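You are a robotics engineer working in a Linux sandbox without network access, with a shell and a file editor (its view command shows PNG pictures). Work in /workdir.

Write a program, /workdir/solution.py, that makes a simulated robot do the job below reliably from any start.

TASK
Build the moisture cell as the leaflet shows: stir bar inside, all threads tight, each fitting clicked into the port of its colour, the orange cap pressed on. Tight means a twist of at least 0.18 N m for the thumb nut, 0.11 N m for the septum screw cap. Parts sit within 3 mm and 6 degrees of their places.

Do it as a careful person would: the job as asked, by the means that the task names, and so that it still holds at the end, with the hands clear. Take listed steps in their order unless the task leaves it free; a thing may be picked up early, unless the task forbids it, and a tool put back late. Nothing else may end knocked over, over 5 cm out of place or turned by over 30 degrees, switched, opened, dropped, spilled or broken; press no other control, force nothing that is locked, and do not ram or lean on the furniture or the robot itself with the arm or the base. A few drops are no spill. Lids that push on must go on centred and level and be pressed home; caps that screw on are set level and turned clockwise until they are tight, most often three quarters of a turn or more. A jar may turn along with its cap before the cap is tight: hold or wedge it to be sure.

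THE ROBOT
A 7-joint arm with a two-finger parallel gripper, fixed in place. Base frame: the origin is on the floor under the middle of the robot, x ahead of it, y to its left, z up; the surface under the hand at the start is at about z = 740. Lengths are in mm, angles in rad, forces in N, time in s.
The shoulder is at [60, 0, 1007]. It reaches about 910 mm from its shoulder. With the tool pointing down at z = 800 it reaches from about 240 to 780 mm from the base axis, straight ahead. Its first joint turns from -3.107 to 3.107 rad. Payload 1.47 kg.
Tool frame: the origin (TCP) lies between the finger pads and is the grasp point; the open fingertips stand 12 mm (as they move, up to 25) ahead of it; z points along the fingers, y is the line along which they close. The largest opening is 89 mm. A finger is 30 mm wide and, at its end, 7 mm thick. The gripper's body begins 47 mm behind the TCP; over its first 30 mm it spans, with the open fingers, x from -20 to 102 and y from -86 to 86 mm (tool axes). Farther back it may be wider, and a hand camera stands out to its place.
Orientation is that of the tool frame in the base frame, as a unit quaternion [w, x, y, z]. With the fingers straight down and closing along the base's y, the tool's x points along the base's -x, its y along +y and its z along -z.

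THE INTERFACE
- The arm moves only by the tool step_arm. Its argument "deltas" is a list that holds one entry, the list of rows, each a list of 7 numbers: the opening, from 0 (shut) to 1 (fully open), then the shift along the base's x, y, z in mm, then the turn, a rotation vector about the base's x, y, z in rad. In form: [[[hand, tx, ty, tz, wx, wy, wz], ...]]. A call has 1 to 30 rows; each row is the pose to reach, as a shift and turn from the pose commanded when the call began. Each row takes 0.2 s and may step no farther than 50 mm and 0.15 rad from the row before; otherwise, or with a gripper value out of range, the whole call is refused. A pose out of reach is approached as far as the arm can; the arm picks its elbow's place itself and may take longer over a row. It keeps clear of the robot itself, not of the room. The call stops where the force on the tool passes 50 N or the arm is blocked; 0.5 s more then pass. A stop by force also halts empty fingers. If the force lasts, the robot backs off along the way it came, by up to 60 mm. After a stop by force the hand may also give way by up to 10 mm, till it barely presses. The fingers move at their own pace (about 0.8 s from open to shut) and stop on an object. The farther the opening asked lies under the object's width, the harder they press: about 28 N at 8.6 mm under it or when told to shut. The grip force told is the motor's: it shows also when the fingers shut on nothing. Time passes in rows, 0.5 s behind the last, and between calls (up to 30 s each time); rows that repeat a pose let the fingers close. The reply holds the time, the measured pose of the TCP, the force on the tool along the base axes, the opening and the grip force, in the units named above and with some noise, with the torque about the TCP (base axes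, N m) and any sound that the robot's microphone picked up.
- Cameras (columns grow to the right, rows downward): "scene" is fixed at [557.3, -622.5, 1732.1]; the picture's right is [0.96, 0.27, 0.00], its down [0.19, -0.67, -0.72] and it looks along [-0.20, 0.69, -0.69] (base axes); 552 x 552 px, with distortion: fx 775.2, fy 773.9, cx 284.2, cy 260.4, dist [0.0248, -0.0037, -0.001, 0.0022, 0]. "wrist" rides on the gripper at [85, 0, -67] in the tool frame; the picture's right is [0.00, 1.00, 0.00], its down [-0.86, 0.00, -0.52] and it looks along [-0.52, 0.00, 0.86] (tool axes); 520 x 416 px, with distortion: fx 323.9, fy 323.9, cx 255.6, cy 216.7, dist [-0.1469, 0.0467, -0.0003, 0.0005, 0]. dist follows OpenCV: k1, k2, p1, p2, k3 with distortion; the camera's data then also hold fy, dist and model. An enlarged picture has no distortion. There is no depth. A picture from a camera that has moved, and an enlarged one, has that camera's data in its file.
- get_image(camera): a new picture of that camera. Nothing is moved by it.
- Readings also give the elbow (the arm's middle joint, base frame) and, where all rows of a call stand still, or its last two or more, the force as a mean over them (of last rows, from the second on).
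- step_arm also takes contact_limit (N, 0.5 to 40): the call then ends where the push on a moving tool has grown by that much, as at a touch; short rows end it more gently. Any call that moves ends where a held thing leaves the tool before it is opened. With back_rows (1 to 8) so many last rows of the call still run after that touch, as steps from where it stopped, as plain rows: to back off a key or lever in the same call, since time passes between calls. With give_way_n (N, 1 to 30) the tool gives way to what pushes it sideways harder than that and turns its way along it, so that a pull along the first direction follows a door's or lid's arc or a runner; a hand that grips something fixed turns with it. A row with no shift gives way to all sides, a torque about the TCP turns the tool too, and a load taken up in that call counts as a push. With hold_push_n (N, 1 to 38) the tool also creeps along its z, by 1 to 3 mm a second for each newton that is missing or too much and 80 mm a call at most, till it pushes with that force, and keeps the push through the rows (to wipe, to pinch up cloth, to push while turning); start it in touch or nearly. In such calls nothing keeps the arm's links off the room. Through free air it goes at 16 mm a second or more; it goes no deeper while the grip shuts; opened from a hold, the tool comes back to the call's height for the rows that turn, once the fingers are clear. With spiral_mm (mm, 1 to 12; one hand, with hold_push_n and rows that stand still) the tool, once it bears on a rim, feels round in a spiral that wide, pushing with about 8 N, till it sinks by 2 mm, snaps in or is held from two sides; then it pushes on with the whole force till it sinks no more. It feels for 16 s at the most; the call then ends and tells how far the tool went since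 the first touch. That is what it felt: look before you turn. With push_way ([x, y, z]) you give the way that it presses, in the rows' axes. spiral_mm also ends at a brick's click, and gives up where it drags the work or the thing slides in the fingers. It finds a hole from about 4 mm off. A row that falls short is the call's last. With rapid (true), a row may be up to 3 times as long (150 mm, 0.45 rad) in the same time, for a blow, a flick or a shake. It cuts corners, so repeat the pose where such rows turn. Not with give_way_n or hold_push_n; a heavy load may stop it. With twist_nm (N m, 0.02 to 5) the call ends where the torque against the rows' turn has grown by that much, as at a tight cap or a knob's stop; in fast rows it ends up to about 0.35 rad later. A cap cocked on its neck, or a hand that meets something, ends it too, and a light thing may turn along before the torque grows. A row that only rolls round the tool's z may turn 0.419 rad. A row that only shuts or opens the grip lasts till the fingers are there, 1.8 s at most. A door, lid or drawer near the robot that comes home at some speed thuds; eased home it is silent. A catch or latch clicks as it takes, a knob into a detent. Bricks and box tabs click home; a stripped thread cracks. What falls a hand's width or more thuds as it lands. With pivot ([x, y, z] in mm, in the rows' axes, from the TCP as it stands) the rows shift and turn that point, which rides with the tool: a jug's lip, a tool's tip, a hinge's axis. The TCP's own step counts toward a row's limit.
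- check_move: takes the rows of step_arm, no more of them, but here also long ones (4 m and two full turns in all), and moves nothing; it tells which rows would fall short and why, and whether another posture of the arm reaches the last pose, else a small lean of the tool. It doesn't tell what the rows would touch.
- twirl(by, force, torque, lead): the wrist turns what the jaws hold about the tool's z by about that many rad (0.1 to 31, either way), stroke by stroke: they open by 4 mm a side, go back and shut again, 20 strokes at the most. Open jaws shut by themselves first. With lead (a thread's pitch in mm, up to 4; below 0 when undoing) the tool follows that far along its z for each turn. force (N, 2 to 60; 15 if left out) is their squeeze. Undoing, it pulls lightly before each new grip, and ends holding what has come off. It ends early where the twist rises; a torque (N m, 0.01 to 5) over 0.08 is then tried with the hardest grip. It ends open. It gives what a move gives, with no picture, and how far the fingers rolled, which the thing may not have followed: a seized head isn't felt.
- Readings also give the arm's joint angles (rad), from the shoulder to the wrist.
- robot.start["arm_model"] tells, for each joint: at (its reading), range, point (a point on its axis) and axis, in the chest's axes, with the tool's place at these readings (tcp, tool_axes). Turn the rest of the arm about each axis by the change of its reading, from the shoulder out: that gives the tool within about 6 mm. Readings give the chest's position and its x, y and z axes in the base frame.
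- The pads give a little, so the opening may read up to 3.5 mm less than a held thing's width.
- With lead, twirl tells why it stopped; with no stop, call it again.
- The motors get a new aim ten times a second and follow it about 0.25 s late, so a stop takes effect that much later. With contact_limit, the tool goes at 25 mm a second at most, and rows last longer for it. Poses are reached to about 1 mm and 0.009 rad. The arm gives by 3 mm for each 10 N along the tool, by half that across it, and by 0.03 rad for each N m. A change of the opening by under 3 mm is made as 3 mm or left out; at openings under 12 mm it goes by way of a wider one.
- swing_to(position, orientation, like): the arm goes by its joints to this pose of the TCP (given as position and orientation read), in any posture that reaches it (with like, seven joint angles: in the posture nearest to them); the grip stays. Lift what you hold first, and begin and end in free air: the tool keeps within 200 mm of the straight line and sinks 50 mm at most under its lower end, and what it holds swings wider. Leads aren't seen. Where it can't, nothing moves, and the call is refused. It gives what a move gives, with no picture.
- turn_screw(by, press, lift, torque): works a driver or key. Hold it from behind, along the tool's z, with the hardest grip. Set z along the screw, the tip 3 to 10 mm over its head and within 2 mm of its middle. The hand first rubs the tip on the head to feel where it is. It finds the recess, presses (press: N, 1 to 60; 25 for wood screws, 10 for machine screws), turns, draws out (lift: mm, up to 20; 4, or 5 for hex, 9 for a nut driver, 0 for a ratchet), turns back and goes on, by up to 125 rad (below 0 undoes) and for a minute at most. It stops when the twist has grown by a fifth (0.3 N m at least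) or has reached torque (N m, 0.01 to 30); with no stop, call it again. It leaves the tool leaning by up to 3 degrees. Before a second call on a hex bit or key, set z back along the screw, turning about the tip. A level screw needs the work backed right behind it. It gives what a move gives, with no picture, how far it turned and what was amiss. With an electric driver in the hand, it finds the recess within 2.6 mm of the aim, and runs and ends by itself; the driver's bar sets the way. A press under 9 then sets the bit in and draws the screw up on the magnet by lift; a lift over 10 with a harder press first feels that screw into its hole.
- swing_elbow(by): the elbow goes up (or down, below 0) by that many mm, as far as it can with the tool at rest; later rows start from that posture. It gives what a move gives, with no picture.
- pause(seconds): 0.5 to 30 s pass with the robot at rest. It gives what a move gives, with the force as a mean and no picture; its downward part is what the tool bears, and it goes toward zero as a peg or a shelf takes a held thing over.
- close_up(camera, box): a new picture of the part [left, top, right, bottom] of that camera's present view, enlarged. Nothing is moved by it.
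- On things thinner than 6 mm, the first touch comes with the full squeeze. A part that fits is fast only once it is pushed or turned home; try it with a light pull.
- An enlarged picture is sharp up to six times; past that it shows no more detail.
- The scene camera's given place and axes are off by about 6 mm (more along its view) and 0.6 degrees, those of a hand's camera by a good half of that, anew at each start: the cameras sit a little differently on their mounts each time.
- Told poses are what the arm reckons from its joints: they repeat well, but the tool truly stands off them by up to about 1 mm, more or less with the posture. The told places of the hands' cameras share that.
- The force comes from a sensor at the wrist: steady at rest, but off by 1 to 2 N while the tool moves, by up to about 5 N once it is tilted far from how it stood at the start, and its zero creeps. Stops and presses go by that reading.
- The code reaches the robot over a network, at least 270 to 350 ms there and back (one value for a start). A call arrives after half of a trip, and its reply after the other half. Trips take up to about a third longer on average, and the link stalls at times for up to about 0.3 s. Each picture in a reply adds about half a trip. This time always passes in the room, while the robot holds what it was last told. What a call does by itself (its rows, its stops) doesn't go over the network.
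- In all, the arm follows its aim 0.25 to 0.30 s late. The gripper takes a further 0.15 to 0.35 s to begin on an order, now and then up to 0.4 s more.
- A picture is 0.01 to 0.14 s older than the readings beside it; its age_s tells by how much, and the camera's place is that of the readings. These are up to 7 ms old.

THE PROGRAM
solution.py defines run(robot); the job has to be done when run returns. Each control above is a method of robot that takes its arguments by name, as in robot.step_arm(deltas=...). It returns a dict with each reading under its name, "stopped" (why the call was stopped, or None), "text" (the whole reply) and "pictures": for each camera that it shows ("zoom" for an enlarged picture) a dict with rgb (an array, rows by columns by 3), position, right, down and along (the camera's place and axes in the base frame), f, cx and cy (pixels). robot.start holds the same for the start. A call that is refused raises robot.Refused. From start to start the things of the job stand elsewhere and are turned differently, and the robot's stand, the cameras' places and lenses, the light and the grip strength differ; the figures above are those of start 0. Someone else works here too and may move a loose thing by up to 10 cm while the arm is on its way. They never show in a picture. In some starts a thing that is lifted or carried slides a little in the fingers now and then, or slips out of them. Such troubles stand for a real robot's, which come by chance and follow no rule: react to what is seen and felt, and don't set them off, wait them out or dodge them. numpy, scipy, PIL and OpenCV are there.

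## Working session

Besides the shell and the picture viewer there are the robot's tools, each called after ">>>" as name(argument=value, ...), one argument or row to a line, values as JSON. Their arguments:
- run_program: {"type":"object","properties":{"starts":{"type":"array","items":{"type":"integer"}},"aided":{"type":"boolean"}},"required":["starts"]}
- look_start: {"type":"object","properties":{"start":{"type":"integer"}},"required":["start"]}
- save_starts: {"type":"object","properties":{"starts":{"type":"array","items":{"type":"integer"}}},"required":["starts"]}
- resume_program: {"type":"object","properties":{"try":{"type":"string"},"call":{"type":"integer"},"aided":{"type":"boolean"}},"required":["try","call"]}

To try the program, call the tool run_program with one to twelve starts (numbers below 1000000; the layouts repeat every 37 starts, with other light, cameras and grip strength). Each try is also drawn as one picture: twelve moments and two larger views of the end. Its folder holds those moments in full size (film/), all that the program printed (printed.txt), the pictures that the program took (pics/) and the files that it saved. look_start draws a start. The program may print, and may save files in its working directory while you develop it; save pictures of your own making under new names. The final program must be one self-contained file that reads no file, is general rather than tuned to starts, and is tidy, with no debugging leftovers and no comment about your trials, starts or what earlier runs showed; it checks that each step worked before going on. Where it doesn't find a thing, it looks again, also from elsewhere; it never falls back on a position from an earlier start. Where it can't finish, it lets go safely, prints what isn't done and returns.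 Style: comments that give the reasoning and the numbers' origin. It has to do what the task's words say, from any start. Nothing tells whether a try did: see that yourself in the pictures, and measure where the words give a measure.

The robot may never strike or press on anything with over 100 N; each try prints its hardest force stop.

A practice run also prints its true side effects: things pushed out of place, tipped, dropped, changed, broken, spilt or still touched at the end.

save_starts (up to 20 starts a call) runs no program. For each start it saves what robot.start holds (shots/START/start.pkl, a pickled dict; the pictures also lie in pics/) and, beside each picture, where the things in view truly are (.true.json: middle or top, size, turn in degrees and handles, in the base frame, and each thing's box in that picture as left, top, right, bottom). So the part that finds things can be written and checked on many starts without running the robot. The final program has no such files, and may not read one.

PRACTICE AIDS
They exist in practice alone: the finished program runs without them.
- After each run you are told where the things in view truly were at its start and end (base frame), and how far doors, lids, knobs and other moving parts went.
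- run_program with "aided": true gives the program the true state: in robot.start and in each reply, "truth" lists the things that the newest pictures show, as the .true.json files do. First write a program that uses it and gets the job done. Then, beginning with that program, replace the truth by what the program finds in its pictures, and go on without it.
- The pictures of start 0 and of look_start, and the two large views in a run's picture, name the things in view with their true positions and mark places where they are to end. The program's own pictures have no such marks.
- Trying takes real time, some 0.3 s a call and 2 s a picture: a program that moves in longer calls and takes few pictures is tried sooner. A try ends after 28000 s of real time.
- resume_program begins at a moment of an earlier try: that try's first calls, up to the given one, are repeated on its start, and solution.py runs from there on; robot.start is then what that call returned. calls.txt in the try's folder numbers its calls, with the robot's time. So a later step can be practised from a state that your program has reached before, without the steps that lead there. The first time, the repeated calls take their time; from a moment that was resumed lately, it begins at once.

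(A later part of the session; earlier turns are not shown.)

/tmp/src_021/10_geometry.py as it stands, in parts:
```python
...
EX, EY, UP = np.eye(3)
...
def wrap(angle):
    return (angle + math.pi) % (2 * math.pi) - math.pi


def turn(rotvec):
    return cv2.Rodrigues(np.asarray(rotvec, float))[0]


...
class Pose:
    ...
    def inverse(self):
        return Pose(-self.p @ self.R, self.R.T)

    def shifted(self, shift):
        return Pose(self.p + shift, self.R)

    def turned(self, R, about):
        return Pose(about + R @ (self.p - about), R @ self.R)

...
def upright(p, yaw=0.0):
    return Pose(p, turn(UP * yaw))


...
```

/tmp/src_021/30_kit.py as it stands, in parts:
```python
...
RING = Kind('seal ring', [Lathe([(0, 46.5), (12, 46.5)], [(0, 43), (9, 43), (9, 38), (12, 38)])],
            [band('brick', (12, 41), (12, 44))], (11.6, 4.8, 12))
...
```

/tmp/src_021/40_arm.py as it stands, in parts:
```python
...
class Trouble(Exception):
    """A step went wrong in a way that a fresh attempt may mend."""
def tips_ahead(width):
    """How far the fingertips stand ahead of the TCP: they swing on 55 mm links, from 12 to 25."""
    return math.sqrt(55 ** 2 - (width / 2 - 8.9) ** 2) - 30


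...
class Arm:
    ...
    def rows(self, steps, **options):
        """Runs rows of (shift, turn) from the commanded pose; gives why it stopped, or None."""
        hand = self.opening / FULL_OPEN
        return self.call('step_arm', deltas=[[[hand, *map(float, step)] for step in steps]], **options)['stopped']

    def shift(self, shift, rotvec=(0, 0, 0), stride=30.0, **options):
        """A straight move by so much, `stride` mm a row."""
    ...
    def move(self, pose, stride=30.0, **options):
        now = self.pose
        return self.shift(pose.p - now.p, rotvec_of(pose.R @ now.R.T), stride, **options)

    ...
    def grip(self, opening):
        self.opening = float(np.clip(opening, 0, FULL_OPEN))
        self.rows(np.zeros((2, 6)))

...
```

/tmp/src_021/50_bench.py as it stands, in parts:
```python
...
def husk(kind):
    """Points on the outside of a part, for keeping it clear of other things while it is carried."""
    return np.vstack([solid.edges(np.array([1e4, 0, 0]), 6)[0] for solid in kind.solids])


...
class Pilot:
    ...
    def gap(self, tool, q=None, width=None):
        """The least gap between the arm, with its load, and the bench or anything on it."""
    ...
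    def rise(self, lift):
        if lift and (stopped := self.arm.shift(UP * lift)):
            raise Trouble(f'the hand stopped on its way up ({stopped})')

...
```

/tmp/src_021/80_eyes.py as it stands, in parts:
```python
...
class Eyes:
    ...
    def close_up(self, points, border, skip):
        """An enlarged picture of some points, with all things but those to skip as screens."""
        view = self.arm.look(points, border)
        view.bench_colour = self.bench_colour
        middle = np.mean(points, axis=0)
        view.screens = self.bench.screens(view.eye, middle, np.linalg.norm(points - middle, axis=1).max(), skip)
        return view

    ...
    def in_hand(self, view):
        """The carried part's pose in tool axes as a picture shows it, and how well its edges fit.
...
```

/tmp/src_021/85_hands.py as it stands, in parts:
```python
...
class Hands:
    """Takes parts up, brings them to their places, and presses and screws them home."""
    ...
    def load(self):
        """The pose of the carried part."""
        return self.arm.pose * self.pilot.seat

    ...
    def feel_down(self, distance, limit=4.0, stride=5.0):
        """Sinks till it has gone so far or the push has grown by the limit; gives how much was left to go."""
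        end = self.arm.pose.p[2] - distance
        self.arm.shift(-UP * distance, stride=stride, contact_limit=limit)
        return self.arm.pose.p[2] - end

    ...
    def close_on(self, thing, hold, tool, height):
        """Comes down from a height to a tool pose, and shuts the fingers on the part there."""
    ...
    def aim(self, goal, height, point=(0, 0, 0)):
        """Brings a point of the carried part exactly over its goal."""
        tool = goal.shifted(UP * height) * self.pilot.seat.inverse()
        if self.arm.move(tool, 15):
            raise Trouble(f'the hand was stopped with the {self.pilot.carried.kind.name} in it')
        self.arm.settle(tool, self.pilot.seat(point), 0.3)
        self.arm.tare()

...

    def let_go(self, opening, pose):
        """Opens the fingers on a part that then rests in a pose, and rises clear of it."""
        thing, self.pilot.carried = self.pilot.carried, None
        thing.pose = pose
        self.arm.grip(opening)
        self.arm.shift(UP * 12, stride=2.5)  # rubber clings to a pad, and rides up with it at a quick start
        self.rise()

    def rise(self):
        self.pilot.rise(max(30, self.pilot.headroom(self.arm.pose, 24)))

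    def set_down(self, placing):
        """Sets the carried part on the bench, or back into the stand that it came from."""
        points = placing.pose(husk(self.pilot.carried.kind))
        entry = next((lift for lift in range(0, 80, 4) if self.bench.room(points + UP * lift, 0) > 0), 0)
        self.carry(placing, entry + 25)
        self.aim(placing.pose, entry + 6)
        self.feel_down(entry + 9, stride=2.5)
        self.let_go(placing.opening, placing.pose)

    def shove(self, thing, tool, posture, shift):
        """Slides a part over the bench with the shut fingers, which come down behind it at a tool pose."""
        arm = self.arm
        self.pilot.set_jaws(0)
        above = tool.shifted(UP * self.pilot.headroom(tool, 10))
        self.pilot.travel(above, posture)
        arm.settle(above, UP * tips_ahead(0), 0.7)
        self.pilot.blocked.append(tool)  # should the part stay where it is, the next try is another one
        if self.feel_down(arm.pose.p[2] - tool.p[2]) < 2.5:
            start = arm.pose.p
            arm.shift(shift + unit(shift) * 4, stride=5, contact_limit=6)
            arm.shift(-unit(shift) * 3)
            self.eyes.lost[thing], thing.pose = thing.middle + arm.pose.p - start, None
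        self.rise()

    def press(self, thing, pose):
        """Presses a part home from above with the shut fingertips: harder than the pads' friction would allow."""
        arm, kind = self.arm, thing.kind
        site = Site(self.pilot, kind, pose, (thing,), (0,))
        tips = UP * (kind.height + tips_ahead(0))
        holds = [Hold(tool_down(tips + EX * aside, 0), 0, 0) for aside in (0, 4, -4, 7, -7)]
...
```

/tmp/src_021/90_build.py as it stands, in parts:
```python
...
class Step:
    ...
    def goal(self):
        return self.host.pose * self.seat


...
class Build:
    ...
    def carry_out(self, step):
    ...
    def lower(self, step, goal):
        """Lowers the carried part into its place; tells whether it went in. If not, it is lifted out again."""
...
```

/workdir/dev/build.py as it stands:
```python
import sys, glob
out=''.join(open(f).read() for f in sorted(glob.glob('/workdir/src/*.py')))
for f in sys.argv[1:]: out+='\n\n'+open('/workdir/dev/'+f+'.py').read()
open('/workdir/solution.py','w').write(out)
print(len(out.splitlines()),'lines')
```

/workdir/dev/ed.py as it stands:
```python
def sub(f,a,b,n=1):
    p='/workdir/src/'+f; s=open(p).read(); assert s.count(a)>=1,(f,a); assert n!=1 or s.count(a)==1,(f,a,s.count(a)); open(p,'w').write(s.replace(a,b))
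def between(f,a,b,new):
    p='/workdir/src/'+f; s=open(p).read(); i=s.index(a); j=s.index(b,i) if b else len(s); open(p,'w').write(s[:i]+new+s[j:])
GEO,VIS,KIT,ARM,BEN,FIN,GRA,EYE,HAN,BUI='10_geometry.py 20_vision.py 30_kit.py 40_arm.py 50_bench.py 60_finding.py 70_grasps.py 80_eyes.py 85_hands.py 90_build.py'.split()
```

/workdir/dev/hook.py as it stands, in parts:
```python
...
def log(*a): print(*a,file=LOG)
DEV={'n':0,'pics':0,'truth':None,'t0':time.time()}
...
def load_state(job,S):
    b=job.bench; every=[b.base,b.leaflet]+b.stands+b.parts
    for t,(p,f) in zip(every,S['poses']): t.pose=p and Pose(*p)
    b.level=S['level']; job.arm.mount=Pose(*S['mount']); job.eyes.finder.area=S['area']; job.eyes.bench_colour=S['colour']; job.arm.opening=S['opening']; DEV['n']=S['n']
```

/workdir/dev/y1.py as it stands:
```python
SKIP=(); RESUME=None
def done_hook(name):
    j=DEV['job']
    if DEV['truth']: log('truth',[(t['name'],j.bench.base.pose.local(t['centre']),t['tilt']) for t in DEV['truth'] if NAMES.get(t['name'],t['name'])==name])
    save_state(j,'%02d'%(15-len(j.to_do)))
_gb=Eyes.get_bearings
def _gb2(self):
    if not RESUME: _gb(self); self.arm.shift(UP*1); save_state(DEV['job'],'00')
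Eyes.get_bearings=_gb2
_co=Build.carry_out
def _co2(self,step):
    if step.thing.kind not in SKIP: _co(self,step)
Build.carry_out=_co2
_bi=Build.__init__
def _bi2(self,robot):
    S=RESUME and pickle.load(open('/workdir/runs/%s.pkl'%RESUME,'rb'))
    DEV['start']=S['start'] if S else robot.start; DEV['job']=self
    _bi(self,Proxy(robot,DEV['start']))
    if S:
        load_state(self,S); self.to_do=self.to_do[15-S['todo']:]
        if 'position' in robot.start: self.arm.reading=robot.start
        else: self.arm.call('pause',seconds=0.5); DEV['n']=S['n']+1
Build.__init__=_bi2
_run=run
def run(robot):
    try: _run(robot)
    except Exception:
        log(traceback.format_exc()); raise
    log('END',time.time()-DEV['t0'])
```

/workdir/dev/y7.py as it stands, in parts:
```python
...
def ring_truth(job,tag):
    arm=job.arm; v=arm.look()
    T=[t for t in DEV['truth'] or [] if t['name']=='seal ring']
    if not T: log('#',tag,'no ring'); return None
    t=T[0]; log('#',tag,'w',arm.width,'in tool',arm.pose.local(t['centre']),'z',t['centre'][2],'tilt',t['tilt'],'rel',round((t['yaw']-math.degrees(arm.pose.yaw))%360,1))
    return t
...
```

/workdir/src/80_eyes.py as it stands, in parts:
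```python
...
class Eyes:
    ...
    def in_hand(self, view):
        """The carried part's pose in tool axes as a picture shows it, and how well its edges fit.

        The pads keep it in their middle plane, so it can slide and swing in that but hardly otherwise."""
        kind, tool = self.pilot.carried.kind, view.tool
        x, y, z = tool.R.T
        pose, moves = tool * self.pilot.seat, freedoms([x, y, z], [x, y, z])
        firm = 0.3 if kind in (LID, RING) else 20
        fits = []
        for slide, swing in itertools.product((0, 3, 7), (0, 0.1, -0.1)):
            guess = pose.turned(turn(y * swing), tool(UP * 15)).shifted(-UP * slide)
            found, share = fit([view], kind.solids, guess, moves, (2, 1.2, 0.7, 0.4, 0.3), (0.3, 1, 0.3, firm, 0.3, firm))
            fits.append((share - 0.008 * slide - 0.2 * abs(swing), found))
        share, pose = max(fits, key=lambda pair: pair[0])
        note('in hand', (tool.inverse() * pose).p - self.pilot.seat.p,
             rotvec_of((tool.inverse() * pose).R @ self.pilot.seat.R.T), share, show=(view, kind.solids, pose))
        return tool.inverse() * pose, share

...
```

```bash
cd /workdir/dev; cat > e1.py <<'EOF'
from ed import *
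sub(EYE,"""        for slide, swing in itertools.product((0, 3, 7), (0, 0.1, -0.1)):
""","""        # Parts slide down; the soft ring may also creep up between the pads.
        for slide, swing in itertools.product((0, 3, 7, -3, -7) if kind is RING else (0, 3, 7), (0, 0.1, -0.1)):
""")
sub(EYE,"share - 0.008 * slide","share - 0.008 * abs(slide)")
between(HAN,"    def let_go(self","    def rise(self",'''    def let_go(self, opening, pose):
        """Opens the fingers on a part that then rests in a pose, and rises clear of it."""
        arm, pilot, thing = self.arm, self.pilot, self.pilot.carried
        arm.grip(opening)
        pilot.seat = pilot.seat.shifted(EY * pilot.seat.p[1] * 0)
        for left in reversed(range(3)):
            pilot.carried, thing.pose = None, pose
            arm.shift(UP * 12, stride=2.5)  # rubber rides up with a pad at a quick start
            self.rise()
            if thing.kind is not RING or not self.clinging(thing):
                return
            if left:
                self.peel_off(pose)
        arm.grip(0)
        raise Trouble(f'the {thing.kind.name} clings to a finger')

    def clinging(self, thing):
        """Whether a part that was let go has come up with one of the pads; then it counts as carried again."""
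        pilot, seat, aside = self.pilot, self.pilot.seat, (self.arm.width - self.hold.width) / 2
        view = self.eyes.close_up(self.load(husk(thing.kind)), 15, (thing,))
        for side in (1, -1, 0):
            pilot.carried, pilot.seat = thing, seat.shifted(EY * side * aside)
            pilot.seat, share = self.eyes.in_hand(view)
            if share > 0.5:
                thing.pose = None
                return True
        pilot.carried = None
        return False

    def peel_off(self, pose):
        """Lays a clinging part down in a pose and leans the hand, which draws the pad's corners off it in turn."""
        arm = self.arm
        self.aim(upright(pose.p, self.load.yaw), 12)
        self.feel_down(12, stride=2.5)
        # The pad's lower corner, 14 mm from its middle, stays at its height.
        leaning = [arm.pose.turned(turn(arm.pose.R[:, 1] * lean), arm.pose(UP * tips_ahead(arm.width))).shifted(UP * 5)
                   for lean in (0.4, -0.4)]
        self.pilot.carried = None
        arm.move(max(leaning, key=lambda tool: self.pilot.gap(tool.shifted(UP * 10))), 1.5, contact_limit=4)

''')
sub(HAN,"        pilot.seat = pilot.seat.shifted(EY * pilot.seat.p[1] * 0)\n","")
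EOF
python e1.py; cat > y8.py <<'EOF'
def experiment(job):
    arm,pilot,hands,bench=job.arm,job.pilot,job.hands,job.bench
    step=job.to_do[0]; thing=step.thing
    job.carry_out(step)
    t=ring_truth(job,'first')
    hold=hands.hold
    for k in range(26):
        pose=upright(step.goal.p,0); y0=(pose*hold.tool).yaw
        yaw=min((math.radians(t['yaw']-(0,-0.7)[k%2]+22.5*j) for j in range(-32,32)),key=lambda y:abs(wrap(y-math.radians(135))))
        pose=upright(pose.p,yaw-y0); tool=pose*hold.tool; thing.pose=pose
        arm.move(tool.shifted(UP*35)); arm.grip(21.6)
        hands.close_on(thing,hold,tool,15)
        arm.rows([[0,0,z,0,0,0] for z in (4,8,12,30,60,100,140,140,140,100,60,30,30,60,100,140,140,140,100,60,30,24,24)])
        view=job.eyes.close_up(hands.load(husk(RING)),15,()); pilot.seat,share=job.eyes.in_hand(view)
        ring_truth(job,'held')
        job.lower(step,pose); hands.let_go(21.6,step.goal)
        t=ring_truth(job,'released')
        log('# glass',[(x['centre'],x['tilt']) for x in DEV['truth'] if x['name']=='glass cell'])
        if abs(t['centre'][2]-844)>1.5: break
_po=Hands.peel_off
def _po2(self,pose):
    log('# STUCK'); _po(self,pose); ring_truth(DEV['job'],'peeled')
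Hands.peel_off=_po2
EOF
cd ..; python dev/build.py hook y1 y7 y8
```

```text
2616 lines
```

>>> resume_program(
  try="021_start16",
  call=74,
  aided=true,
)

```text
start 16: the program crashed; ended at 180 s after 19 calls; force stops 0; side effects: none; picture: runs/025_start16/film.png
truly, at the start (base frame, mm): glass cell middle [176.0, 798.0, 776.0], turned 55.0 degrees; cell stir bar middle [47.0, 551.0, 744.0], turned -55.0 degrees; seal ring middle [87.0, 700.0, 746.0], turned -15.0 degrees; cell lid middle [273.0, 390.0, 754.0], turned 139.0 degrees; septum middle [371.0, 557.0, 748.0], turned 98.0 degrees; sieve cartridge middle [410.0, 153.0, 748.0], turned -59.0 degrees; thumb nut middle [380.0, 249.0, 748.0], turned -28.0 degrees; thumb nut middle [306.0, 729.0, 748.0], turned 143.0 degrees; septum screw cap middle [301.0, 526.0, 750.0], turned -40.0 degrees; platinum electrode middle [639.0, 365.0, 798.0], turned -42.0 degrees; dosing tip middle [713.0, 298.0, 795.0], turned -42.0 degrees; drain tube middle [676.0, 332.0, 795.0], turned -42.0 degrees; port stopper middle [544.0, 344.0, 748.0], turned 160.0 degrees; drying tube middle [609.0, 469.0, 750.0], turned 70.0 degrees; drying tube cap middle [467.0, 306.0, 753.0], turned -54.0 degrees; septum stand middle [200.0, 568.0, 747.0], turned -45.0 degrees
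truly, at the end (base frame, mm): glass cell middle [444.0, 444.0, 811.0], turned -82.0 degrees; cell stir bar middle [452.0, 439.0, 783.0], turned -134.0 degrees; seal ring middle [87.0, 700.0, 746.0], turned -15.0 degrees; cell lid middle [273.0, 390.0, 754.0], turned 139.0 degrees; septum middle [371.0, 557.0, 748.0], turned 98.0 degrees; sieve cartridge middle [410.0, 153.0, 748.0], turned -59.0 degrees; thumb nut middle [380.0, 249.0, 748.0], turned -28.0 degrees; thumb nut middle [306.0, 729.0, 748.0], turned 143.0 degrees; septum screw cap middle [301.0, 526.0, 750.0], turned -40.0 degrees; platinum electrode middle [639.0, 365.0, 798.0], turned -42.0 degrees; dosing tip middle [713.0, 298.0, 795.0], turned -42.0 degrees; drain tube middle [676.0, 332.0, 795.0], turned -42.0 degrees; port stopper middle [544.0, 344.0, 748.0], turned 160.0 degrees; drying tube middle [609.0, 469.0, 750.0], turned 70.0 degrees; drying tube cap middle [467.0, 306.0, 753.0], turned -54.0 degrees; sieve stand middle [453.0, 206.0, 753.0], turned -59.0 degrees
Traceback (most recent call last):
  File "solution.py", line 2589, in run
    try: experiment(Build(robot))
         ~~~~~~~~~~^^^^^^^^^^^^^^
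  File "solution.py", line 2597, in experiment
    job.carry_out(step)
    ~~~~~~~~~~~~~^^^^^^
  File "solution.py", line 2528, in _co2
    if step.thing.kind not in SKIP: _co(self,step)
                                    ~~~^^^^^^^^^^^
  File "solution.py", line 2312, in carry_out
    self.insert(step)
    ~~~~~~~~~~~^^^^^^
  File "solution.py", line 2356, in insert
    placing = self.fetch(step)
  File "solution.py", line 2297, in fetch
    self.carry_out(step.secures)
    ~~~~~~~~~~~~~~^^^^^^^^^^^^^^
  File "solution.py", line 2528, in _co2
    if step.thing.kind not in SKIP: _co(self,step)
                                    ~~~^^^^^^^^^^^
  File "solution.py", line 2312, in carry_out
    self.insert(step)
    ~~~~~~~~~~~^^^^^^
  File "solution.py", line 2356, in insert
    placing = self.fetch(step)
  File "solution.py", line 2301, in fetch
    self.park(thing)
    ~~~~~~~~~^^^^^^^
  File "solution.py", line 2279, in park
    raise Trouble(f'the fingers can not get at the {thing.kind.name}')
<run_path>.Trouble: the fingers can not get at the stir bar
```

```bash
cd /workdir; grep -A8 -E '^#|Trace' runs/025_start16/log.txt | grep -vE '^[0-9]|^--' | cut -c1-200
```

```text
# plan glass cell (np.float64(0.5385185185185185), np.float64(3.471597085257037e-09), array([ 0.,  0., -1.]), array([ 0. ,  0. , 44.8]))
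# inspect glass cell [-0.27 -0.12  0.  ] 0.67 0.49
# in hand [ 0.77 -0.15 -0.24] [-0.    0.01  0.  ] 0.64
# in hand [ 0.5  -0.13 -0.1 ] [-0.  0.  0.] 0.59
# sight base [ 0.01 -0.36  0.04] 0.78
# touch 0.5 [ 0.    0.1   1.9  -0.03 -0.02  0.  ]
# sight base [-0.1   0.03 -0.04] 0.81
# on cell glass cell [0.11 0.34 0.09] [0.49 0.31 0.29 0.21 0.19]
# plan stir bar None
# park stir bar
Traceback (most recent call last):
  File "solution.py", line 2589, in run
    try: experiment(Build(robot))
         ~~~~~~~~~~^^^^^^^^^^^^^^
  File "solution.py", line 2597, in experiment
    job.carry_out(step)
    ~~~~~~~~~~~~~^^^^^^
  File "solution.py", line 2528, in _co2
    if step.thing.kind not in SKIP: _co(self,step)
```

```bash
cd /workdir; python - <<'EOF'
p='dev/y1.py'; s=open(p).read()
s=s.replace("""        load_state(self,S); self.to_do""","""        for st in self.to_do[:15-S['todo']]: st.inserted=st.fast=True; self.seen.add(st)
        load_state(self,S); self.to_do""")
open(p,'w').write(s)
EOF
python dev/build.py hook y1 y7 y8
```

```text
2617 lines
```

>>> resume_program(
  try="021_start16",
  call=74,
  aided=true,
)

```text
start 16: the program crashed; ended at 314 s after 106 calls; force stops 0; side effects: none; picture: runs/026_start16/film.png
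truly, at the start (base frame, mm): glass cell middle [176.0, 798.0, 776.0], turned 55.0 degrees; cell stir bar middle [47.0, 551.0, 744.0], turned -55.0 degrees; seal ring middle [87.0, 700.0, 746.0], turned -15.0 degrees; cell lid middle [273.0, 390.0, 754.0], turned 139.0 degrees; septum middle [371.0, 557.0, 748.0], turned 98.0 degrees; sieve cartridge middle [410.0, 153.0, 748.0], turned -59.0 degrees; thumb nut middle [380.0, 249.0, 748.0], turned -28.0 degrees; thumb nut middle [306.0, 729.0, 748.0], turned 143.0 degrees; septum screw cap middle [301.0, 526.0, 750.0], turned -40.0 degrees; platinum electrode middle [639.0, 365.0, 798.0], turned -42.0 degrees; dosing tip middle [713.0, 298.0, 795.0], turned -42.0 degrees; drain tube middle [676.0, 332.0, 795.0], turned -42.0 degrees; port stopper middle [544.0, 344.0, 748.0], turned 160.0 degrees; drying tube middle [609.0, 469.0, 750.0], turned 70.0 degrees; drying tube cap middle [467.0, 306.0, 753.0], turned -54.0 degrees; septum stand middle [200.0, 568.0, 747.0], turned -45.0 degrees
truly, at the end (base frame, mm): glass cell middle [444.0, 443.0, 811.0], turned -85.0 degrees; cell stir bar middle [455.0, 438.0, 783.0], turned -136.0 degrees; seal ring middle [329.0, 404.0, 756.0], turned -139.0 degrees; cell lid middle [273.0, 390.0, 754.0], turned 139.0 degrees; sieve cartridge middle [410.0, 153.0, 748.0], turned -59.0 degrees; thumb nut middle [380.0, 249.0, 748.0], turned -28.0 degrees; septum screw cap middle [301.0, 526.0, 750.0], turned -40.0 degrees; platinum electrode middle [639.0, 365.0, 798.0], turned -42.0 degrees; dosing tip middle [713.0, 298.0, 795.0], turned -42.0 degrees; drain tube middle [676.0, 332.0, 795.0], turned -42.0 degrees; port stopper middle [544.0, 344.0, 748.0], turned 160.0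 degrees; drying tube middle [609.0, 469.0, 750.0], turned 70.0 degrees; drying tube cap middle [467.0, 306.0, 753.0], turned -54.0 degrees; sieve stand middle [453.0, 206.0, 753.0], turned -59.0 degrees; electrode holder stand middle [676.0, 332.0, 772.0], turned -42.0 degrees; septum stand middle [200.0, 568.0, 747.0], turned -45.0 degrees
Traceback (most recent call last):
  File "solution.py", line 2590, in run
    try: experiment(Build(robot))
         ~~~~~~~~~~^^^^^^^^^^^^^^
  File "solution.py", line 2610, in experiment
    job.lower(step,pose); hands.let_go(21.6,step.goal)
    ~~~~~~~~~^^^^^^^^^^^
  File "solution.py", line 2387, in lower
    hands.feel_down(hands.left(goal) + 2, stride=2.5 if step.rim < 30 else 3.5)
                    ~~~~~~~~~~^^^^^^
  File "solution.py", line 2054, in left
    self.check_hold()
    ~~~~~~~~~~~~~~~^^
  File "solution.py", line 1945, in check_hold
    raise Trouble(f'the {self.pilot.carried.kind.name} slipped out of the fingers')
<run_path>.Trouble: the seal ring slipped out of the fingers
```

```bash
cd /workdir; grep -A8 -E '^#|Trace' runs/026_start16/log.txt | grep -vE '^[0-9]|^--' | grep -v '# glass' | awk '/# in hand/ && $NF<0.5 {next} {print}' | cut -c1-130
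```

```text
# plan seal ring (np.float64(2.8), np.float64(3.839621346733364e-09), array([ 0.,  0., -1.]), array([ 0. , 40.7,  6.8]))
# inspect seal ring [0.7  0.24 0.  ] 0.81 0.65
# in hand [ 0.26  0.38 -0.18] [-0.01  0.    0.  ] 0.83
# in hand [ 0.16  0.47 -0.17] [-0.01  0.    0.  ] 0.85
# sight glass cell [-0.62 -0.05  0.  ] 0.73
# touch 1.66 [ 0.5   0.4   0.6  -0.02  0.02  0.  ]
# pushed -0.04 [ 0.4   0.    8.    0.11 -0.07  0.  ] False
# sight glass cell [-0.83  0.15 -0.07] 0.62
# on cell seal ring [-0.03 -0.47 -0.48] [0.78 0.78 0.14 0.07 0.04]
# first w 21.6 in tool [ 0.17 42.49 67.75] z 844.0 tilt 0 rel 227.0
# in hand [-0.17  0.44 -0.34] [-0.01  0.   -0.  ] 0.85
# held w 10.8 in tool [-0.11 41.78 24.42] z 869.0 tilt 0 rel 224.1
# touch 0.11 [0.1 0.  0.  0.  0.  0. ]
# released w 21.9 in tool [-0.15 41.79 67.32] z 844.0 tilt 0 rel 224.1
# in hand [ 0.15  0.28 -0.17] [-0.  0. -0.] 0.86
# held w 10.8 in tool [-0.76 41.59 25.76] z 868.0 tilt 0 rel 225.2
# touch -0.15 [-0.4  -0.6   3.4  -0.04  0.03 -0.01]
# released w 21.6 in tool [-0.84 43.16 66.53] z 844.0 tilt 0 rel 224.2
# in hand [-0.22  0.52 -0.94] [-0.02  0.   -0.  ] 0.86
# held w 10.8 in tool [-0.52 41.65 24.61] z 869.0 tilt 1 rel 225.0
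# touch 0.01 [-0.4  -0.9   2.8  -0.01 -0.01  0.  ]
# released w 21.6 in tool [ 0.06 43.43 65.67] z 844.0 tilt 0 rel 224.2
# in hand [-0.94  0.27 -0.57] [-0.01  0.    0.  ] 0.87
# held w 10.8 in tool [-0.03 41.32 25.96] z 868.0 tilt 0 rel 223.7
# touch 0.44 [ 0.2  -0.2   3.5  -0.02  0.02 -0.01]
# released w 21.9 in tool [-0.26 41.48 64.92] z 844.0 tilt 0 rel 223.7
# held w 0.0 in tool [ 51.1  -70.43 215.75] z 756.0 tilt 180 rel 87.2
Traceback (most recent call last):
  File "solution.py", line 2590, in run
    try: experiment(Build(robot))
         ~~~~~~~~~~^^^^^^^^^^^^^^
  File "solution.py", line 2610, in experiment
    job.lower(step,pose); hands.let_go(21.6,step.goal)
    ~~~~~~~~~^^^^^^^^^^^
  File "solution.py", line 2387, in lower
    hands.feel_down(hands.left(goal) + 2, stride=2.5 if step.rim < 30 else 3.5)
```

```bash
cd /workdir; grep -vE '^(Trace| )' runs/026_start16/log.txt | tail -32 | cut -c1-260; grep -h 'slipped\|TROUBLE' runs/02[01]_*/log.txt | sort | uniq -c
```

```text
160 get_image None
# held w 10.8 in tool [-0.03 41.32 25.96] z 868.0 tilt 0 rel 223.7
161 step_arm (1, array([  0.  ,  -0.84,   0.36, -12.11,  -0.01,   0.  ,   0.  ]), {}) t 284.5 p [414.8, 415.0, 882.4] F [0.2, 0.2, -0.1] T [-0.03, 0.04, -0.01] w 10.8 27.9 2.9s
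162 step_arm (1, array([ 0.  ,  0.11, -0.09, -0.38,  0.  ,  0.  ,  0.  ]), {}) t 285.5 p [414.5, 414.9, 881.0] F [-0.2, 0.1, -0.3] T [-0.02, -0.03, -0.01] w 10.8 28.2 2.6s
163 step_arm (1, array([ 0.  ,  0.17, -0.01,  0.22,  0.  ,  0.  ,  0.  ]), {}) t 286.6 p [414.6, 415.1, 881.3] F [-0.3, 0.1, -0.3] T [-0.02, -0.05, -0.01] w 10.8 28.0 3.2s
164 step_arm (6, array([  0.  ,  -0.  ,  -0.  , -13.64,   0.  ,   0.  ,   0.  ]), {'contact_limit': 4.0}) t 288.6 p [415.3, 415.3, 870.0] F [-0.1, -0.1, 3.2] T [-0.04, -0.03, -0.02] w 10.8 27.9 6.5s
# touch 0.44 [ 0.2  -0.2   3.5  -0.02  0.02 -0.01]
165 step_arm (2, array([0.24, 0.  , 0.  , 0.  , 0.  , 0.  , 0.  ]), {}) t 290.6 p [415.3, 415.3, 870.0] F [-0.02, 0.16, 0.01] T [-0.01, -0.03, -0.01] w 21.9 0.1 5.0s
166 step_arm (5, array([ 0.24,  0.  ,  0.  , 12.  ,  0.  ,  0.  ,  0.  ]), {}) t 292.5 p [415.2, 415.0, 880.1] F [0.0, 0.2, -0.3] T [-0.04, -0.02, -0.01] w 21.9 0.1 2.8s
167 step_arm (1, array([ 0.24,  0.  ,  0.  , 30.  ,  0.  ,  0.  ,  0.  ]), {}) t 294.3 p [414.7, 414.8, 909.0] F [-0.2, 0.2, -0.4] T [-0.04, -0.04, -0.02] w 21.9 0.0 2.2s
168 close_up None
# in hand [0.28 0.43 0.34] [ 0.   -0.01  0.  ] 0.11
# in hand [ 0.22  0.09 -0.35] [-0.01  0.    0.  ] 0.12
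# in hand [-2.09  0.04  0.06] [ 0.02 -0.11  0.  ] 0.11
169 get_image None
# released w 21.9 in tool [-0.26 41.48 64.92] z 844.0 tilt 0 rel 223.7
# glass [([444.0, 444.0, 811.0], 0)]
170 step_arm (1, array([ 0.24, -0.19,  0.88, -4.34,  0.  , -0.  , -0.02]), {}) t 297.5 p [415.3, 416.3, 904.9] F [0.1, 0.0, -0.1] T [0.01, 0.0, -0.01] w 21.9 0.0 1.5s
171 step_arm (2, array([0.24, 0.  , 0.  , 0.  , 0.  , 0.  , 0.  ]), {}) t 298.7 p [415.1, 416.2, 904.6] F [0.07, -0.09, -0.12] T [0.02, 0.0, -0.01] w 21.9 0.0 1.4s
172 step_arm (1, array([  0.24,  -0.59,  -0.52, -19.94,   0.  ,  -0.  ,  -0.01]), {}) t 299.8 p [414.4, 415.2, 885.3] F [0.1, 0.1, 0.1] T [-0.02, 0.01, 0.0] w 21.9 0.0 1.2s
173 step_arm (4, array([  0.24,  -0.  ,  -0.  , -15.64,   0.  ,   0.  ,   0.  ]), {'contact_limit': 4.0}) t 302.2 p [414.6, 415.4, 870.6] F [-0.1, 0.0, -0.2] T [-0.01, -0.03, -0.01] w 21.9 0.0 3.3s
174 step_arm (2, array([0., 0., 0., 0., 0., 0., 0.]), {}) t 304.0 p [414.8, 415.5, 870.7] F [0.1, 0.23, -0.22] T [0.0, -0.03, 0.0] w 10.8 28.0 4.3s
175 step_arm (23, array([ 0.,  0.,  0., 24.,  0.,  0.,  0.]), {}) t 308.6 p [414.8, 416.1, 971.9] F [0.1, 0.0, -0.1] T [-0.01, 0.01, -0.01] w 0.0 22.9 heard: thud stopped in row 20: the held thing left the tool; the commanded pose is now the measured one 10.4s
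176 close_up None
# in hand [-0.31  0.06 -0.36] [-0.  0.  0.] 0.09
177 get_image None
# held w 0.0 in tool [ 51.1  -70.43 215.75] z 756.0 tilt 180 rel 87.2
178 step_arm (6, array([  0.  ,  -0.33,  -0.27, -89.46,  -0.01,   0.  ,  -0.  ]), {}) t 311.9 p [414.9, 415.6, 882.3] F [0.0, -0.1, -0.3] T [0.02, -0.01, -0.02] w 0.0 22.9 3.0s
179 step_arm (1, array([ 0.  , -0.16,  0.  ,  0.02,  0.  ,  0.  ,  0.  ]), {}) t 313.0 p [414.9, 415.6, 882.6] F [0.0, -0.1, -0.2] T [0.02, -0.02, -0.02] w 0.0 22.8 1.3s
180 step_arm (1, array([ 0.  , -0.15,  0.03, -0.1 ,  0.  ,  0.  ,  0.  ]), {}) t 314.0 p [414.9, 415.6, 882.6] F [0.0, -0.1, -0.3] T [0.01, -0.02, -0.02] w 0.0 22.0 1.4s
<run_path>.Trouble: the seal ring slipped out of the fingers

      1 # TROUBLE swing_to was refused: it found no way there; nothing moved
      7 # TROUBLE the arm stopped on its way (the held thing left the tool; the commanded pose is now the measured one)
      1 # TROUBLE the drying tube is not at its place
      2 # TROUBLE the fingers can not get at the electrode
      2 # TROUBLE the fingers can not get at the glass cell
      2 # TROUBLE the fingers can not get at the septum screw cap
      4 # TROUBLE the fingers can not get at the thumb nut
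      1 # TROUBLE the fingers did not close on the drying tube
      1 # TROUBLE the fingers did not close on the glass cell
      4 # TROUBLE the fingers did not close on the seal ring
      1 # TROUBLE the fingers did not close on the septum
      1 # TROUBLE the fingers did not close on the septum screw cap
      3 # TROUBLE the fingers met something on their way to the glass cell
      5 # TROUBLE the glass cell could not be taken
      1 # TROUBLE the glass cell was not found
      1 # TROUBLE the port stopper does not go in
      1 # TROUBLE the seal ring is not at its place
      1 # TROUBLE the seal ring was not found
      1 # TROUBLE the septum could not be taken
```

```bash
cd /workdir; cat src/60_finding*
```

```text
# ---------------------------------------------------------------- finding things

LEVEL_MOVES = freedoms([EX, EY], [UP])


def peaks(image, size):
    """The pixels where spots about `size` across stand out from their surroundings, clearest first."""
    spots = cv2.GaussianBlur(image, (0, 0), size / 2.8) - 0.8 * cv2.GaussianBlur(image, (0, 0), size)
    rows, columns = np.nonzero((spots >= cv2.dilate(spots, np.ones((int(size * 0.7) | 1,) * 2))) & (spots > 0.015))
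    return [np.array([columns[k], rows[k]], float) for k in np.argsort(-spots[rows, columns])[:60]]


def yaws_of(kind, rest):
    """Turns to try, so close that the ends of the thing are never over 3 mm off."""
    period, arm = (2 * math.pi, kind.height / 2) if rest in ('lying', 'tipped') else (kind.period, kind.radius)
    return np.linspace(0, period, max(1, math.ceil(period * arm / 6)), endpoint=False)


def attitudes(kind):
    """Orientations in which a part may have come to rest, so close that its ends are never over 7 mm off."""
    step = float(np.clip(10 / kind.size, 0.2, 0.4))
    steepest = 0.7 if kind in (LID, RING) else math.pi / 2 if kind in (BAR, SIEVE) else math.pi
    tilts = [turn(heading(way) * tilt) for tilt in np.linspace(0, steepest, math.ceil(steepest / step) + 1)
             for way in np.linspace(0, 2 * math.pi, max(1, round(2 * math.pi * math.sin(tilt) / step)), endpoint=False)]
    return [tilt @ turn(UP * spin) for tilt in tilts for spin in np.arange(0, kind.period or step, step)], step


def vote(views, kind, turns, points, grain):
    """For each of some orientations, the score and the pose at that one of some points where all views
    together show the thing best."""
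    centre, found = points.mean(0), []
    offsets = [view.project(points) - view.project(centre) for view in views]
    radii = [np.abs(offset).max() / view.scale(centre) + 2 * grain for view, offset in zip(views, offsets)]
    cells = {}
    for R in turns:
        total = 0
        for k, view in enumerate(views):
            scores, shrink, share = score_map(view, kind.solids, kind.skin, kind.placed(centre, R), radii[k], grain)
            if k not in cells:
                cells[k] = (np.round(offsets[k] / shrink).astype(int) + len(scores) // 2) @ [1, len(scores)]
            total = total + scores.ravel()[cells[k]] * min(1, share / 0.6)
        found.append((float(total.max()) / len(views), kind.placed(points[total.argmax()], R)))
    return sorted(found, key=lambda pair: -pair[0])


def calibrate(views, base):
    """The hand camera's true place on its mount, and the base's pose, from views of its ring and studs."""
    mount_moves, base_moves = freedoms(np.eye(3), np.eye(3) / 10), freedoms(np.eye(3), [UP])
    apparent = []
    for view in views:
        view.camera = view.told
        # The told camera is off by up to 12 mm, so each view first finds the base for itself.
        guesses = [base.shifted(view.camera.axis * depth) for depth in (-8, 0, 8)]
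        pose, _ = search(view, BASE_MARKS, None, guesses, 25, 0.8)
        apparent.append(fit([view], BASE_MARKS, pose, base_moves, (3, 2, 1, 0.6))[0])

    def unpack(x):
        return nudged(Pose(), mount_moves, x[:6], np.zeros(3)), nudged(base, base_moves, x[6:], base.p)

    x = np.zeros(10)
    for reach, softness in ((0.8, 30), (1.5, 0.6), (1.0, 0.6), (0.6, 0.6), (0.4, 0.6)):
        pairs = [match_edges(view, BASE_MARKS, pose, reach) for view, pose in zip(views, apparent)]

        def misfit(y):
            mount, pose = unpack(y)
            return np.concatenate([((view.project(pose(points), view.told * mount) - found) * normals).sum(1)
                                   / view.scale(base.p) for view, (points, found, normals, _) in zip(views, pairs)])

        weights = np.concatenate([pair[3] for pair in pairs])
        for soft in (softness, 0.6):
            x = solve(misfit, x, weights, soft, np.full(10, 0.01))
        mount, pose = unpack(x)
        apparent = [pose] * len(views)
        for view in views:
            view.camera = view.told * mount
    return mount, pose, float(np.average(np.abs(misfit(x)) < 0.6, weights=weights + 0.1))


class Finder:
    """Finds things in wide pictures of the bench."""

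    def __init__(self, bench):
        self.bench = bench
        self.area = None  # the outline of the bench top

    def find_base(self, view):
        """The base shows as a blue ring, 68 mm across; the turn comes from its block and studs."""
        best, best_score, level = None, 0.3, self.bench.level
        blobs, count = ndimage.label(ndimage.binary_dilation(view.shade('blue') > 0.3))
        for rows, columns in ndimage.find_objects(blobs):
            point = view.at_height([(columns.start + columns.stop) / 2, (rows.start + rows.stop) / 2], level + 40)
            if 50 < (columns.stop - columns.start) / view.scale(point) < 100:
                poses = [upright([*point[:2], level], yaw) for yaw in np.radians(np.arange(0, 360, 5))]
                pose, score = search(view, BASE.solids, None, poses, 8)
                if score > best_score:
                    best, best_score = fit([view], BASE.solids, pose, LEVEL_MOVES, (5, 3, 2))[0], score
        return best

    def find_leaflet(self, views):
        """The leaflet stands behind the base and faces it."""
        base = self.bench.base.pose
        view = min(views, key=lambda view: norm((view.eye - base.p)[:2]))
        pose = base * upright([0, 200, 0]) * LEAFLET_LEAN
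        for radius, span in ((130, 0.5), (45, 0.15), (12, 0.04)):
            poses = [pose.turned(turn(UP * yaw), pose.p) for yaw in np.linspace(-span, span, 25)]
            pose, _ = search(view, LEAFLET_FACE, None, poses, radius, radius / 25)
        self.bench.leaflet.pose = fit(views, LEAFLET_FACE, pose, LEVEL_MOVES, (4, 2))[0] * LEAFLET_LEAN.inverse()

    def find_area(self, views):
        """Outlines the bench: the patches of plain ground that reach up to the base."""
        base = self.bench.base.pose
        cells = base(np.moveaxis(np.mgrid[-700:700:4, -400:400:4, 0:1], 0, -1)[:, :, 0])
        votes = np.zeros(cells.shape[:2])
        for view in views:
            pixels = view.project(cells)
            u, v = np.moveaxis(np.clip(np.round(pixels), 0, view.size - 1).astype(int), -1, 0)
            _, saturation, brightness = np.moveaxis(view.hsv(1)[v, u], -1, 0)
            open_view = view.shows(pixels) & ~view.covered(view.fingers + self.bench.shapes(), 6)[v, u]
            votes += open_view * np.where((saturation < 0.1) & (np.abs(brightness - 1) < 0.22), 1, -1)
        patches, _ = ndimage.label(ndimage.binary_opening(votes > 0, iterations=3))
        beside_base = patches[np.linalg.norm(cells - base.p, axis=-1) < 220]
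        top = np.isin(patches, beside_base[beside_base > 0])
        self.area = cv2.boxPoints(cv2.minAreaRect(cells[top][:, :2].astype(np.float32)))

    def inside(self, point):
        """How far (mm) a point lies inside the bench's edge."""
        return cv2.pointPolygonTest(self.area, tuple(map(float, point[:2])), True)

    def seeds(self, views, kind):
        """Places worth trying, as (view, point): unexplained spots of the kind's colour and size."""
        size = 2 * min(kind.hull.half[:2])
        z = self.bench.level + min(kind.height, 3 * size)
        found = []
        for view in views:
            image = np.maximum(view.slopes(1).max(0) - 0.15, 0)
            if kind.skin:
                image = image * cv2.dilate(view.shade(kind.skin[0][0]), np.ones((3, 3)))
            image = image * ~view.covered(view.fingers + self.bench.shapes(self.holders(kind)), 2.5)
            scale = view.scale(view.at_height(view.centre, z))
            points = [view.at_height(pixel, z) for pixel in peaks(image, min(size, 16 if kind is LID else 99) * scale)]
            found += [(view, point) for point in points if self.inside(point) > 0][:6 if kind.period else 12]
        return found

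    def holders(self, kind):
        """The things that may take up the same place: the rack and what stands in it."""
        rack = self.bench.stands[0]
        if kind is rack.kind:
            return [part for part in self.bench.parts if 'racked' in part.kind.rests]
        return [rack] if 'racked' in kind.rests else []

    def find(self, thing, views, rests):
        """Looks for a thing in some views, and sets its pose if it is there. Gives the likeliest pose, if any."""
        kind, size = thing.kind, thing.kind.size

        def screen(point):
            for view in views:
                view.screens = self.bench.screens(view.eye, point, size)

        for view in views:
            view.discount(self.bench.shapes(self.holders(kind)))
        rough = []
        for (view, point), rest in itertools.product(self.seeds(views, kind), rests):
            screen(point)
            poses = [self.bench.resting(kind, rest, point, self.bench.base.pose.yaw + yaw) for yaw in yaws_of(kind, rest)]
            rough.append(search(view, kind.solids, kind.skin, poses, 6 + 0.55 * size, size / 30))
        best, best_score = None, 0.15
        for pose, _ in sorted(rough, key=lambda found: -found[1])[:4 + 2 * len(rests)]:
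            screen(pose(kind.middle))
            pose, _ = fit(views, kind.solids, pose, LEVEL_MOVES, (3, 2, 1.5))
            score = evidence(views, kind.solids, kind.skin, pose)
            if score > best_score and self.plausible(kind, pose):
                best, best_score = pose, score
        if best:
            # A part that lies close to another thing has lost some edges along with that thing's.
            for view in views:
                view.discount([])
            screen(best(kind.middle))
            best_score = evidence(views, kind.solids, kind.skin, best)
        # Clear glass, and parts that stand half hidden in the rack, show fewer of their edges.
        thing.pose = best if best_score > (0.25 if kind is GLASS or 'racked' in rests else 0.35) else None
        note('find', kind.name, best_score)
        return best

    def find_fallen(self, thing, views, point, radius):
        """Looks for a part that may rest on or against other things, any way up, within a radius of a point."""
        bench, kind = self.bench, thing.kind
        grain, (turns, step) = float(np.clip(kind.size / 18, 1, 2.5)), attitudes(kind)
        across = np.arange(-radius, radius + 1, 2 * grain)
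        heights = np.arange(min(kind.hull.half), 150, 2 * grain) + bench.level
        points = np.stack(np.meshgrid(point[0] + across, point[1] + across, heights), -1).reshape(-1, 3)
        gaps = np.minimum(bench.gaps(points, 0, self.holders(kind), kind.size + 1), points[:, 2] - bench.level)
        # Its middle is neither inside another thing nor farther from all than its own size.
        points = points[(gaps > 2) & (gaps < kind.size) & ((points[:, 2] < bench.level + 50 + kind.size) | (gaps < 15))]
        for view in views:
            view.discount(bench.shapes(self.holders(kind)))
            view.screens = []
        rough = []
        for _, pose in vote(views, kind, turns, points, grain):
            if len(rough) < 8 and all(norm(pose(kind.middle) - other(kind.middle)) > 8
                                      or angle_between(pose.axis, other.axis) > 2 * step for other in rough):
                rough.append(pose)
        best, best_score = None, 0.0
        for pose in rough:
            for pose, score in self.refine(kind, views, pose, step / 2, grain / 2):
                if score > best_score and self.plausible(kind, pose):
                    best, best_score = pose, score
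        note('fallen', kind.name, best_score, best and (best(kind.middle), best.axis))
        thing.pose = best if best_score > 0.27 else None

    def refine(self, kind, views, pose, step, grain):
        """Fits a rough pose with all its freedoms, and laid flat if it nearly is; gives each with its score."""
        bench, middle, axes = self.bench, pose(kind.middle), pose.R.T[:3 if kind.period else 2]
        for view in views:
            view.screens = bench.screens(view.eye, middle, kind.size + 10)

        def fitted(turns, points, moves):
            found = vote(views, kind, turns, points, grain)[0][1]
            found, share = fit(views, kind.solids, found, moves, (3 * grain, 1.5, 1.0, 0.6, 0.4))
            return found, math.sqrt(share * evidence(views, kind.solids, kind.skin, found, 0.8))

        turns = [turn(np.array(x) @ axes) @ pose.R for x in itertools.product((-step, 0, step), repeat=len(axes))]
        offsets = np.array(list(itertools.product(range(-6, 7), repeat=3))) * 1.6 * grain
        if kind in (CAP, SCREW_CAP):  # their outlines hardly tell one end from the other
            turns += [R @ turn(EX * math.pi) for R in turns]
        pose, score = fitted(turns, middle + offsets, freedoms(np.eye(3), axes))
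        # Whatever doesn't rest flat has to lean on something.
        if bench.room(pose(husk(kind)), 0) < 4:
            yield pose, 0.9 * score
        for rest in kind.rests:
            flat = bench.resting(kind, rest, pose(kind.middle), bearing(pose.axis) if leans(pose) else pose.yaw)
            if angle_between(flat.axis, pose.axis) < 0.35 and norm(flat(kind.middle) - pose(kind.middle)) < 12:
                turns = [turn(UP * yaw) @ flat.R for yaw in (-step / 2, 0, step / 2)]
                yield fitted(turns, flat(kind.middle) + offsets[offsets[:, 2] == 0], LEVEL_MOVES)

    def plausible(self, kind, pose):
        """Whether a thing could be there: on the bench, and in no other thing but a part that it may have pushed aside."""
        bench, middle, skip = self.bench, pose(kind.middle), self.holders(kind)
        points = pose(husk(kind))
        return (self.inside(middle) > -12 and bench.clearance(kind, pose) > -2.5 and bench.room(middle[None], 0, skip) > 2.5
                and bench.room(points, 0, skip) > -14 and bench.room(points, 0, skip + bench.parts) > -2.5)

    def recheck(self, thing, views):
        """Corrects the record of a loose part that may have been pushed aside."""
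        pose, middle, thing.pose = thing.pose, thing.middle, None
        self.find(thing, views, thing.kind.rests)
        if thing.pose is None or not 4 < norm(thing.middle - middle) < 80:
            thing.pose = pose
```

```bash
cd /workdir/dev; cat > y8.py <<'EOF'
FORCE=[1]
_cl=Hands.clinging
def _cl2(self,thing):
    seat=self.pilot.seat
    r=_cl(self,thing)
    if not r and FORCE:
        FORCE.pop(); self.pilot.carried,self.pilot.seat,thing.pose=thing,seat.shifted(EY*5.4*np.sign(seat.p[1])),None
        return True
    return r
Hands.clinging=_cl2
def experiment(job):
    arm,pilot,hands,bench=job.arm,job.pilot,job.hands,job.bench
    step=job.to_do[0]; thing=step.thing
    job.carry_out(step)
    t=ring_truth(job,'first')
    log('# glass',[(x['centre'],x['tilt']) for x in DEV['truth'] if x['name']=='glass cell'])
    hold,origin=hands.hold,hands.origin
    tool=arm.pose.shifted(-UP*42); thing.pose=tool*hold.tool.inverse(); thing.pose=upright(step.goal.p,thing.pose.yaw)
    hands.close_on(thing,hold,thing.pose*hold.tool,15); arm.shift(UP*12,stride=3); hands.set_down(origin)
    t=ring_truth(job,'bench'); n=0
    for k in range(34):
        pose=upright([*t['centre'][:2],origin.pose.p[2]],0); y0=(pose*hold.tool).yaw
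        yaw=min((math.radians(t['yaw']-(0,-0.7)[k%2]+22.5*j) for j in range(-32,32)),key=lambda y:abs(wrap(y-math.radians(120))))
        pose=upright(pose.p,yaw-y0); tool=pose*hold.tool; thing.pose=pose
        hands.close_on(thing,hold,tool,15)
        arm.rows([[0,0,z,0,0,0] for z in (10,25,45,45,25,10,10,25,45,45,25,10,10,25,45,45,25,10,10,10)])
        back=upright(origin.pose.p,pose.yaw)
        arm.move((back*hold.tool).shifted(UP*2),8); hands.let_go(21.6,back)
        t=ring_truth(job,'released')
        if abs(t['centre'][2]-746)>1.5 or len(STUCK)>2: break
STUCK=[]
_po=Hands.peel_off
def _po2(self,pose):
    log('# STUCK'); STUCK.append(1); _po(self,pose); ring_truth(DEV['job'],'peeled')
Hands.peel_off=_po2
EOF
cd ..; python dev/build.py hook y1 y7 y8
```

```text
2629 lines
```

>>> resume_program(
  try="021_start16",
  call=74,
  aided=true,
)

```text
start 16: the program ran to its end; ended at 655 s after 299 calls; force stops 0; side effects: none; picture: runs/027_start16/film.png
truly, at the start (base frame, mm): glass cell middle [176.0, 798.0, 776.0], turned 55.0 degrees; cell stir bar middle [47.0, 551.0, 744.0], turned -55.0 degrees; seal ring middle [87.0, 700.0, 746.0], turned -15.0 degrees; cell lid middle [273.0, 390.0, 754.0], turned 139.0 degrees; septum middle [371.0, 557.0, 748.0], turned 98.0 degrees; sieve cartridge middle [410.0, 153.0, 748.0], turned -59.0 degrees; thumb nut middle [380.0, 249.0, 748.0], turned -28.0 degrees; thumb nut middle [306.0, 729.0, 748.0], turned 143.0 degrees; septum screw cap middle [301.0, 526.0, 750.0], turned -40.0 degrees; platinum electrode middle [639.0, 365.0, 798.0], turned -42.0 degrees; dosing tip middle [713.0, 298.0, 795.0], turned -42.0 degrees; drain tube middle [676.0, 332.0, 795.0], turned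 -42.0 degrees; port stopper middle [544.0, 344.0, 748.0], turned 160.0 degrees; drying tube middle [609.0, 469.0, 750.0], turned 70.0 degrees; drying tube cap middle [467.0, 306.0, 753.0], turned -54.0 degrees; septum stand middle [200.0, 568.0, 747.0], turned -45.0 degrees
truly, at the end (base frame, mm): glass cell middle [455.0, 657.0, 779.0], turned 1.0 degrees; cell stir bar middle [396.0, 727.0, 744.0], turned -15.0 degrees; seal ring middle [85.0, 699.0, 746.0], turned -11.0 degrees; cell lid middle [273.0, 390.0, 754.0], turned 139.0 degrees; septum middle [285.0, 472.0, 748.0], turned 85.0 degrees; sieve cartridge middle [410.0, 153.0, 748.0], turned -59.0 degrees; thumb nut middle [380.0, 249.0, 748.0], turned -28.0 degrees; thumb nut middle [306.0, 729.0, 748.0], turned 143.0 degrees; septum screw cap middle [301.0, 526.0, 750.0], turned -40.0 degrees; platinum electrode middle [639.0, 365.0, 798.0], turned -42.0 degrees; dosing tip middle [713.0, 298.0, 795.0], turned -42.0 degrees; drain tube middle [676.0, 332.0, 795.0], turned -42.0 degrees; port stopper middle [544.0, 344.0, 748.0], turned 160.0 degrees; drying tube middle [609.0, 469.0, 750.0], turned 70.0 degrees; drying tube cap middle [467.0, 306.0, 753.0], turned -54.0 degrees; septum stand middle [200.0, 568.0, 747.0], turned -45.0 degrees
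```

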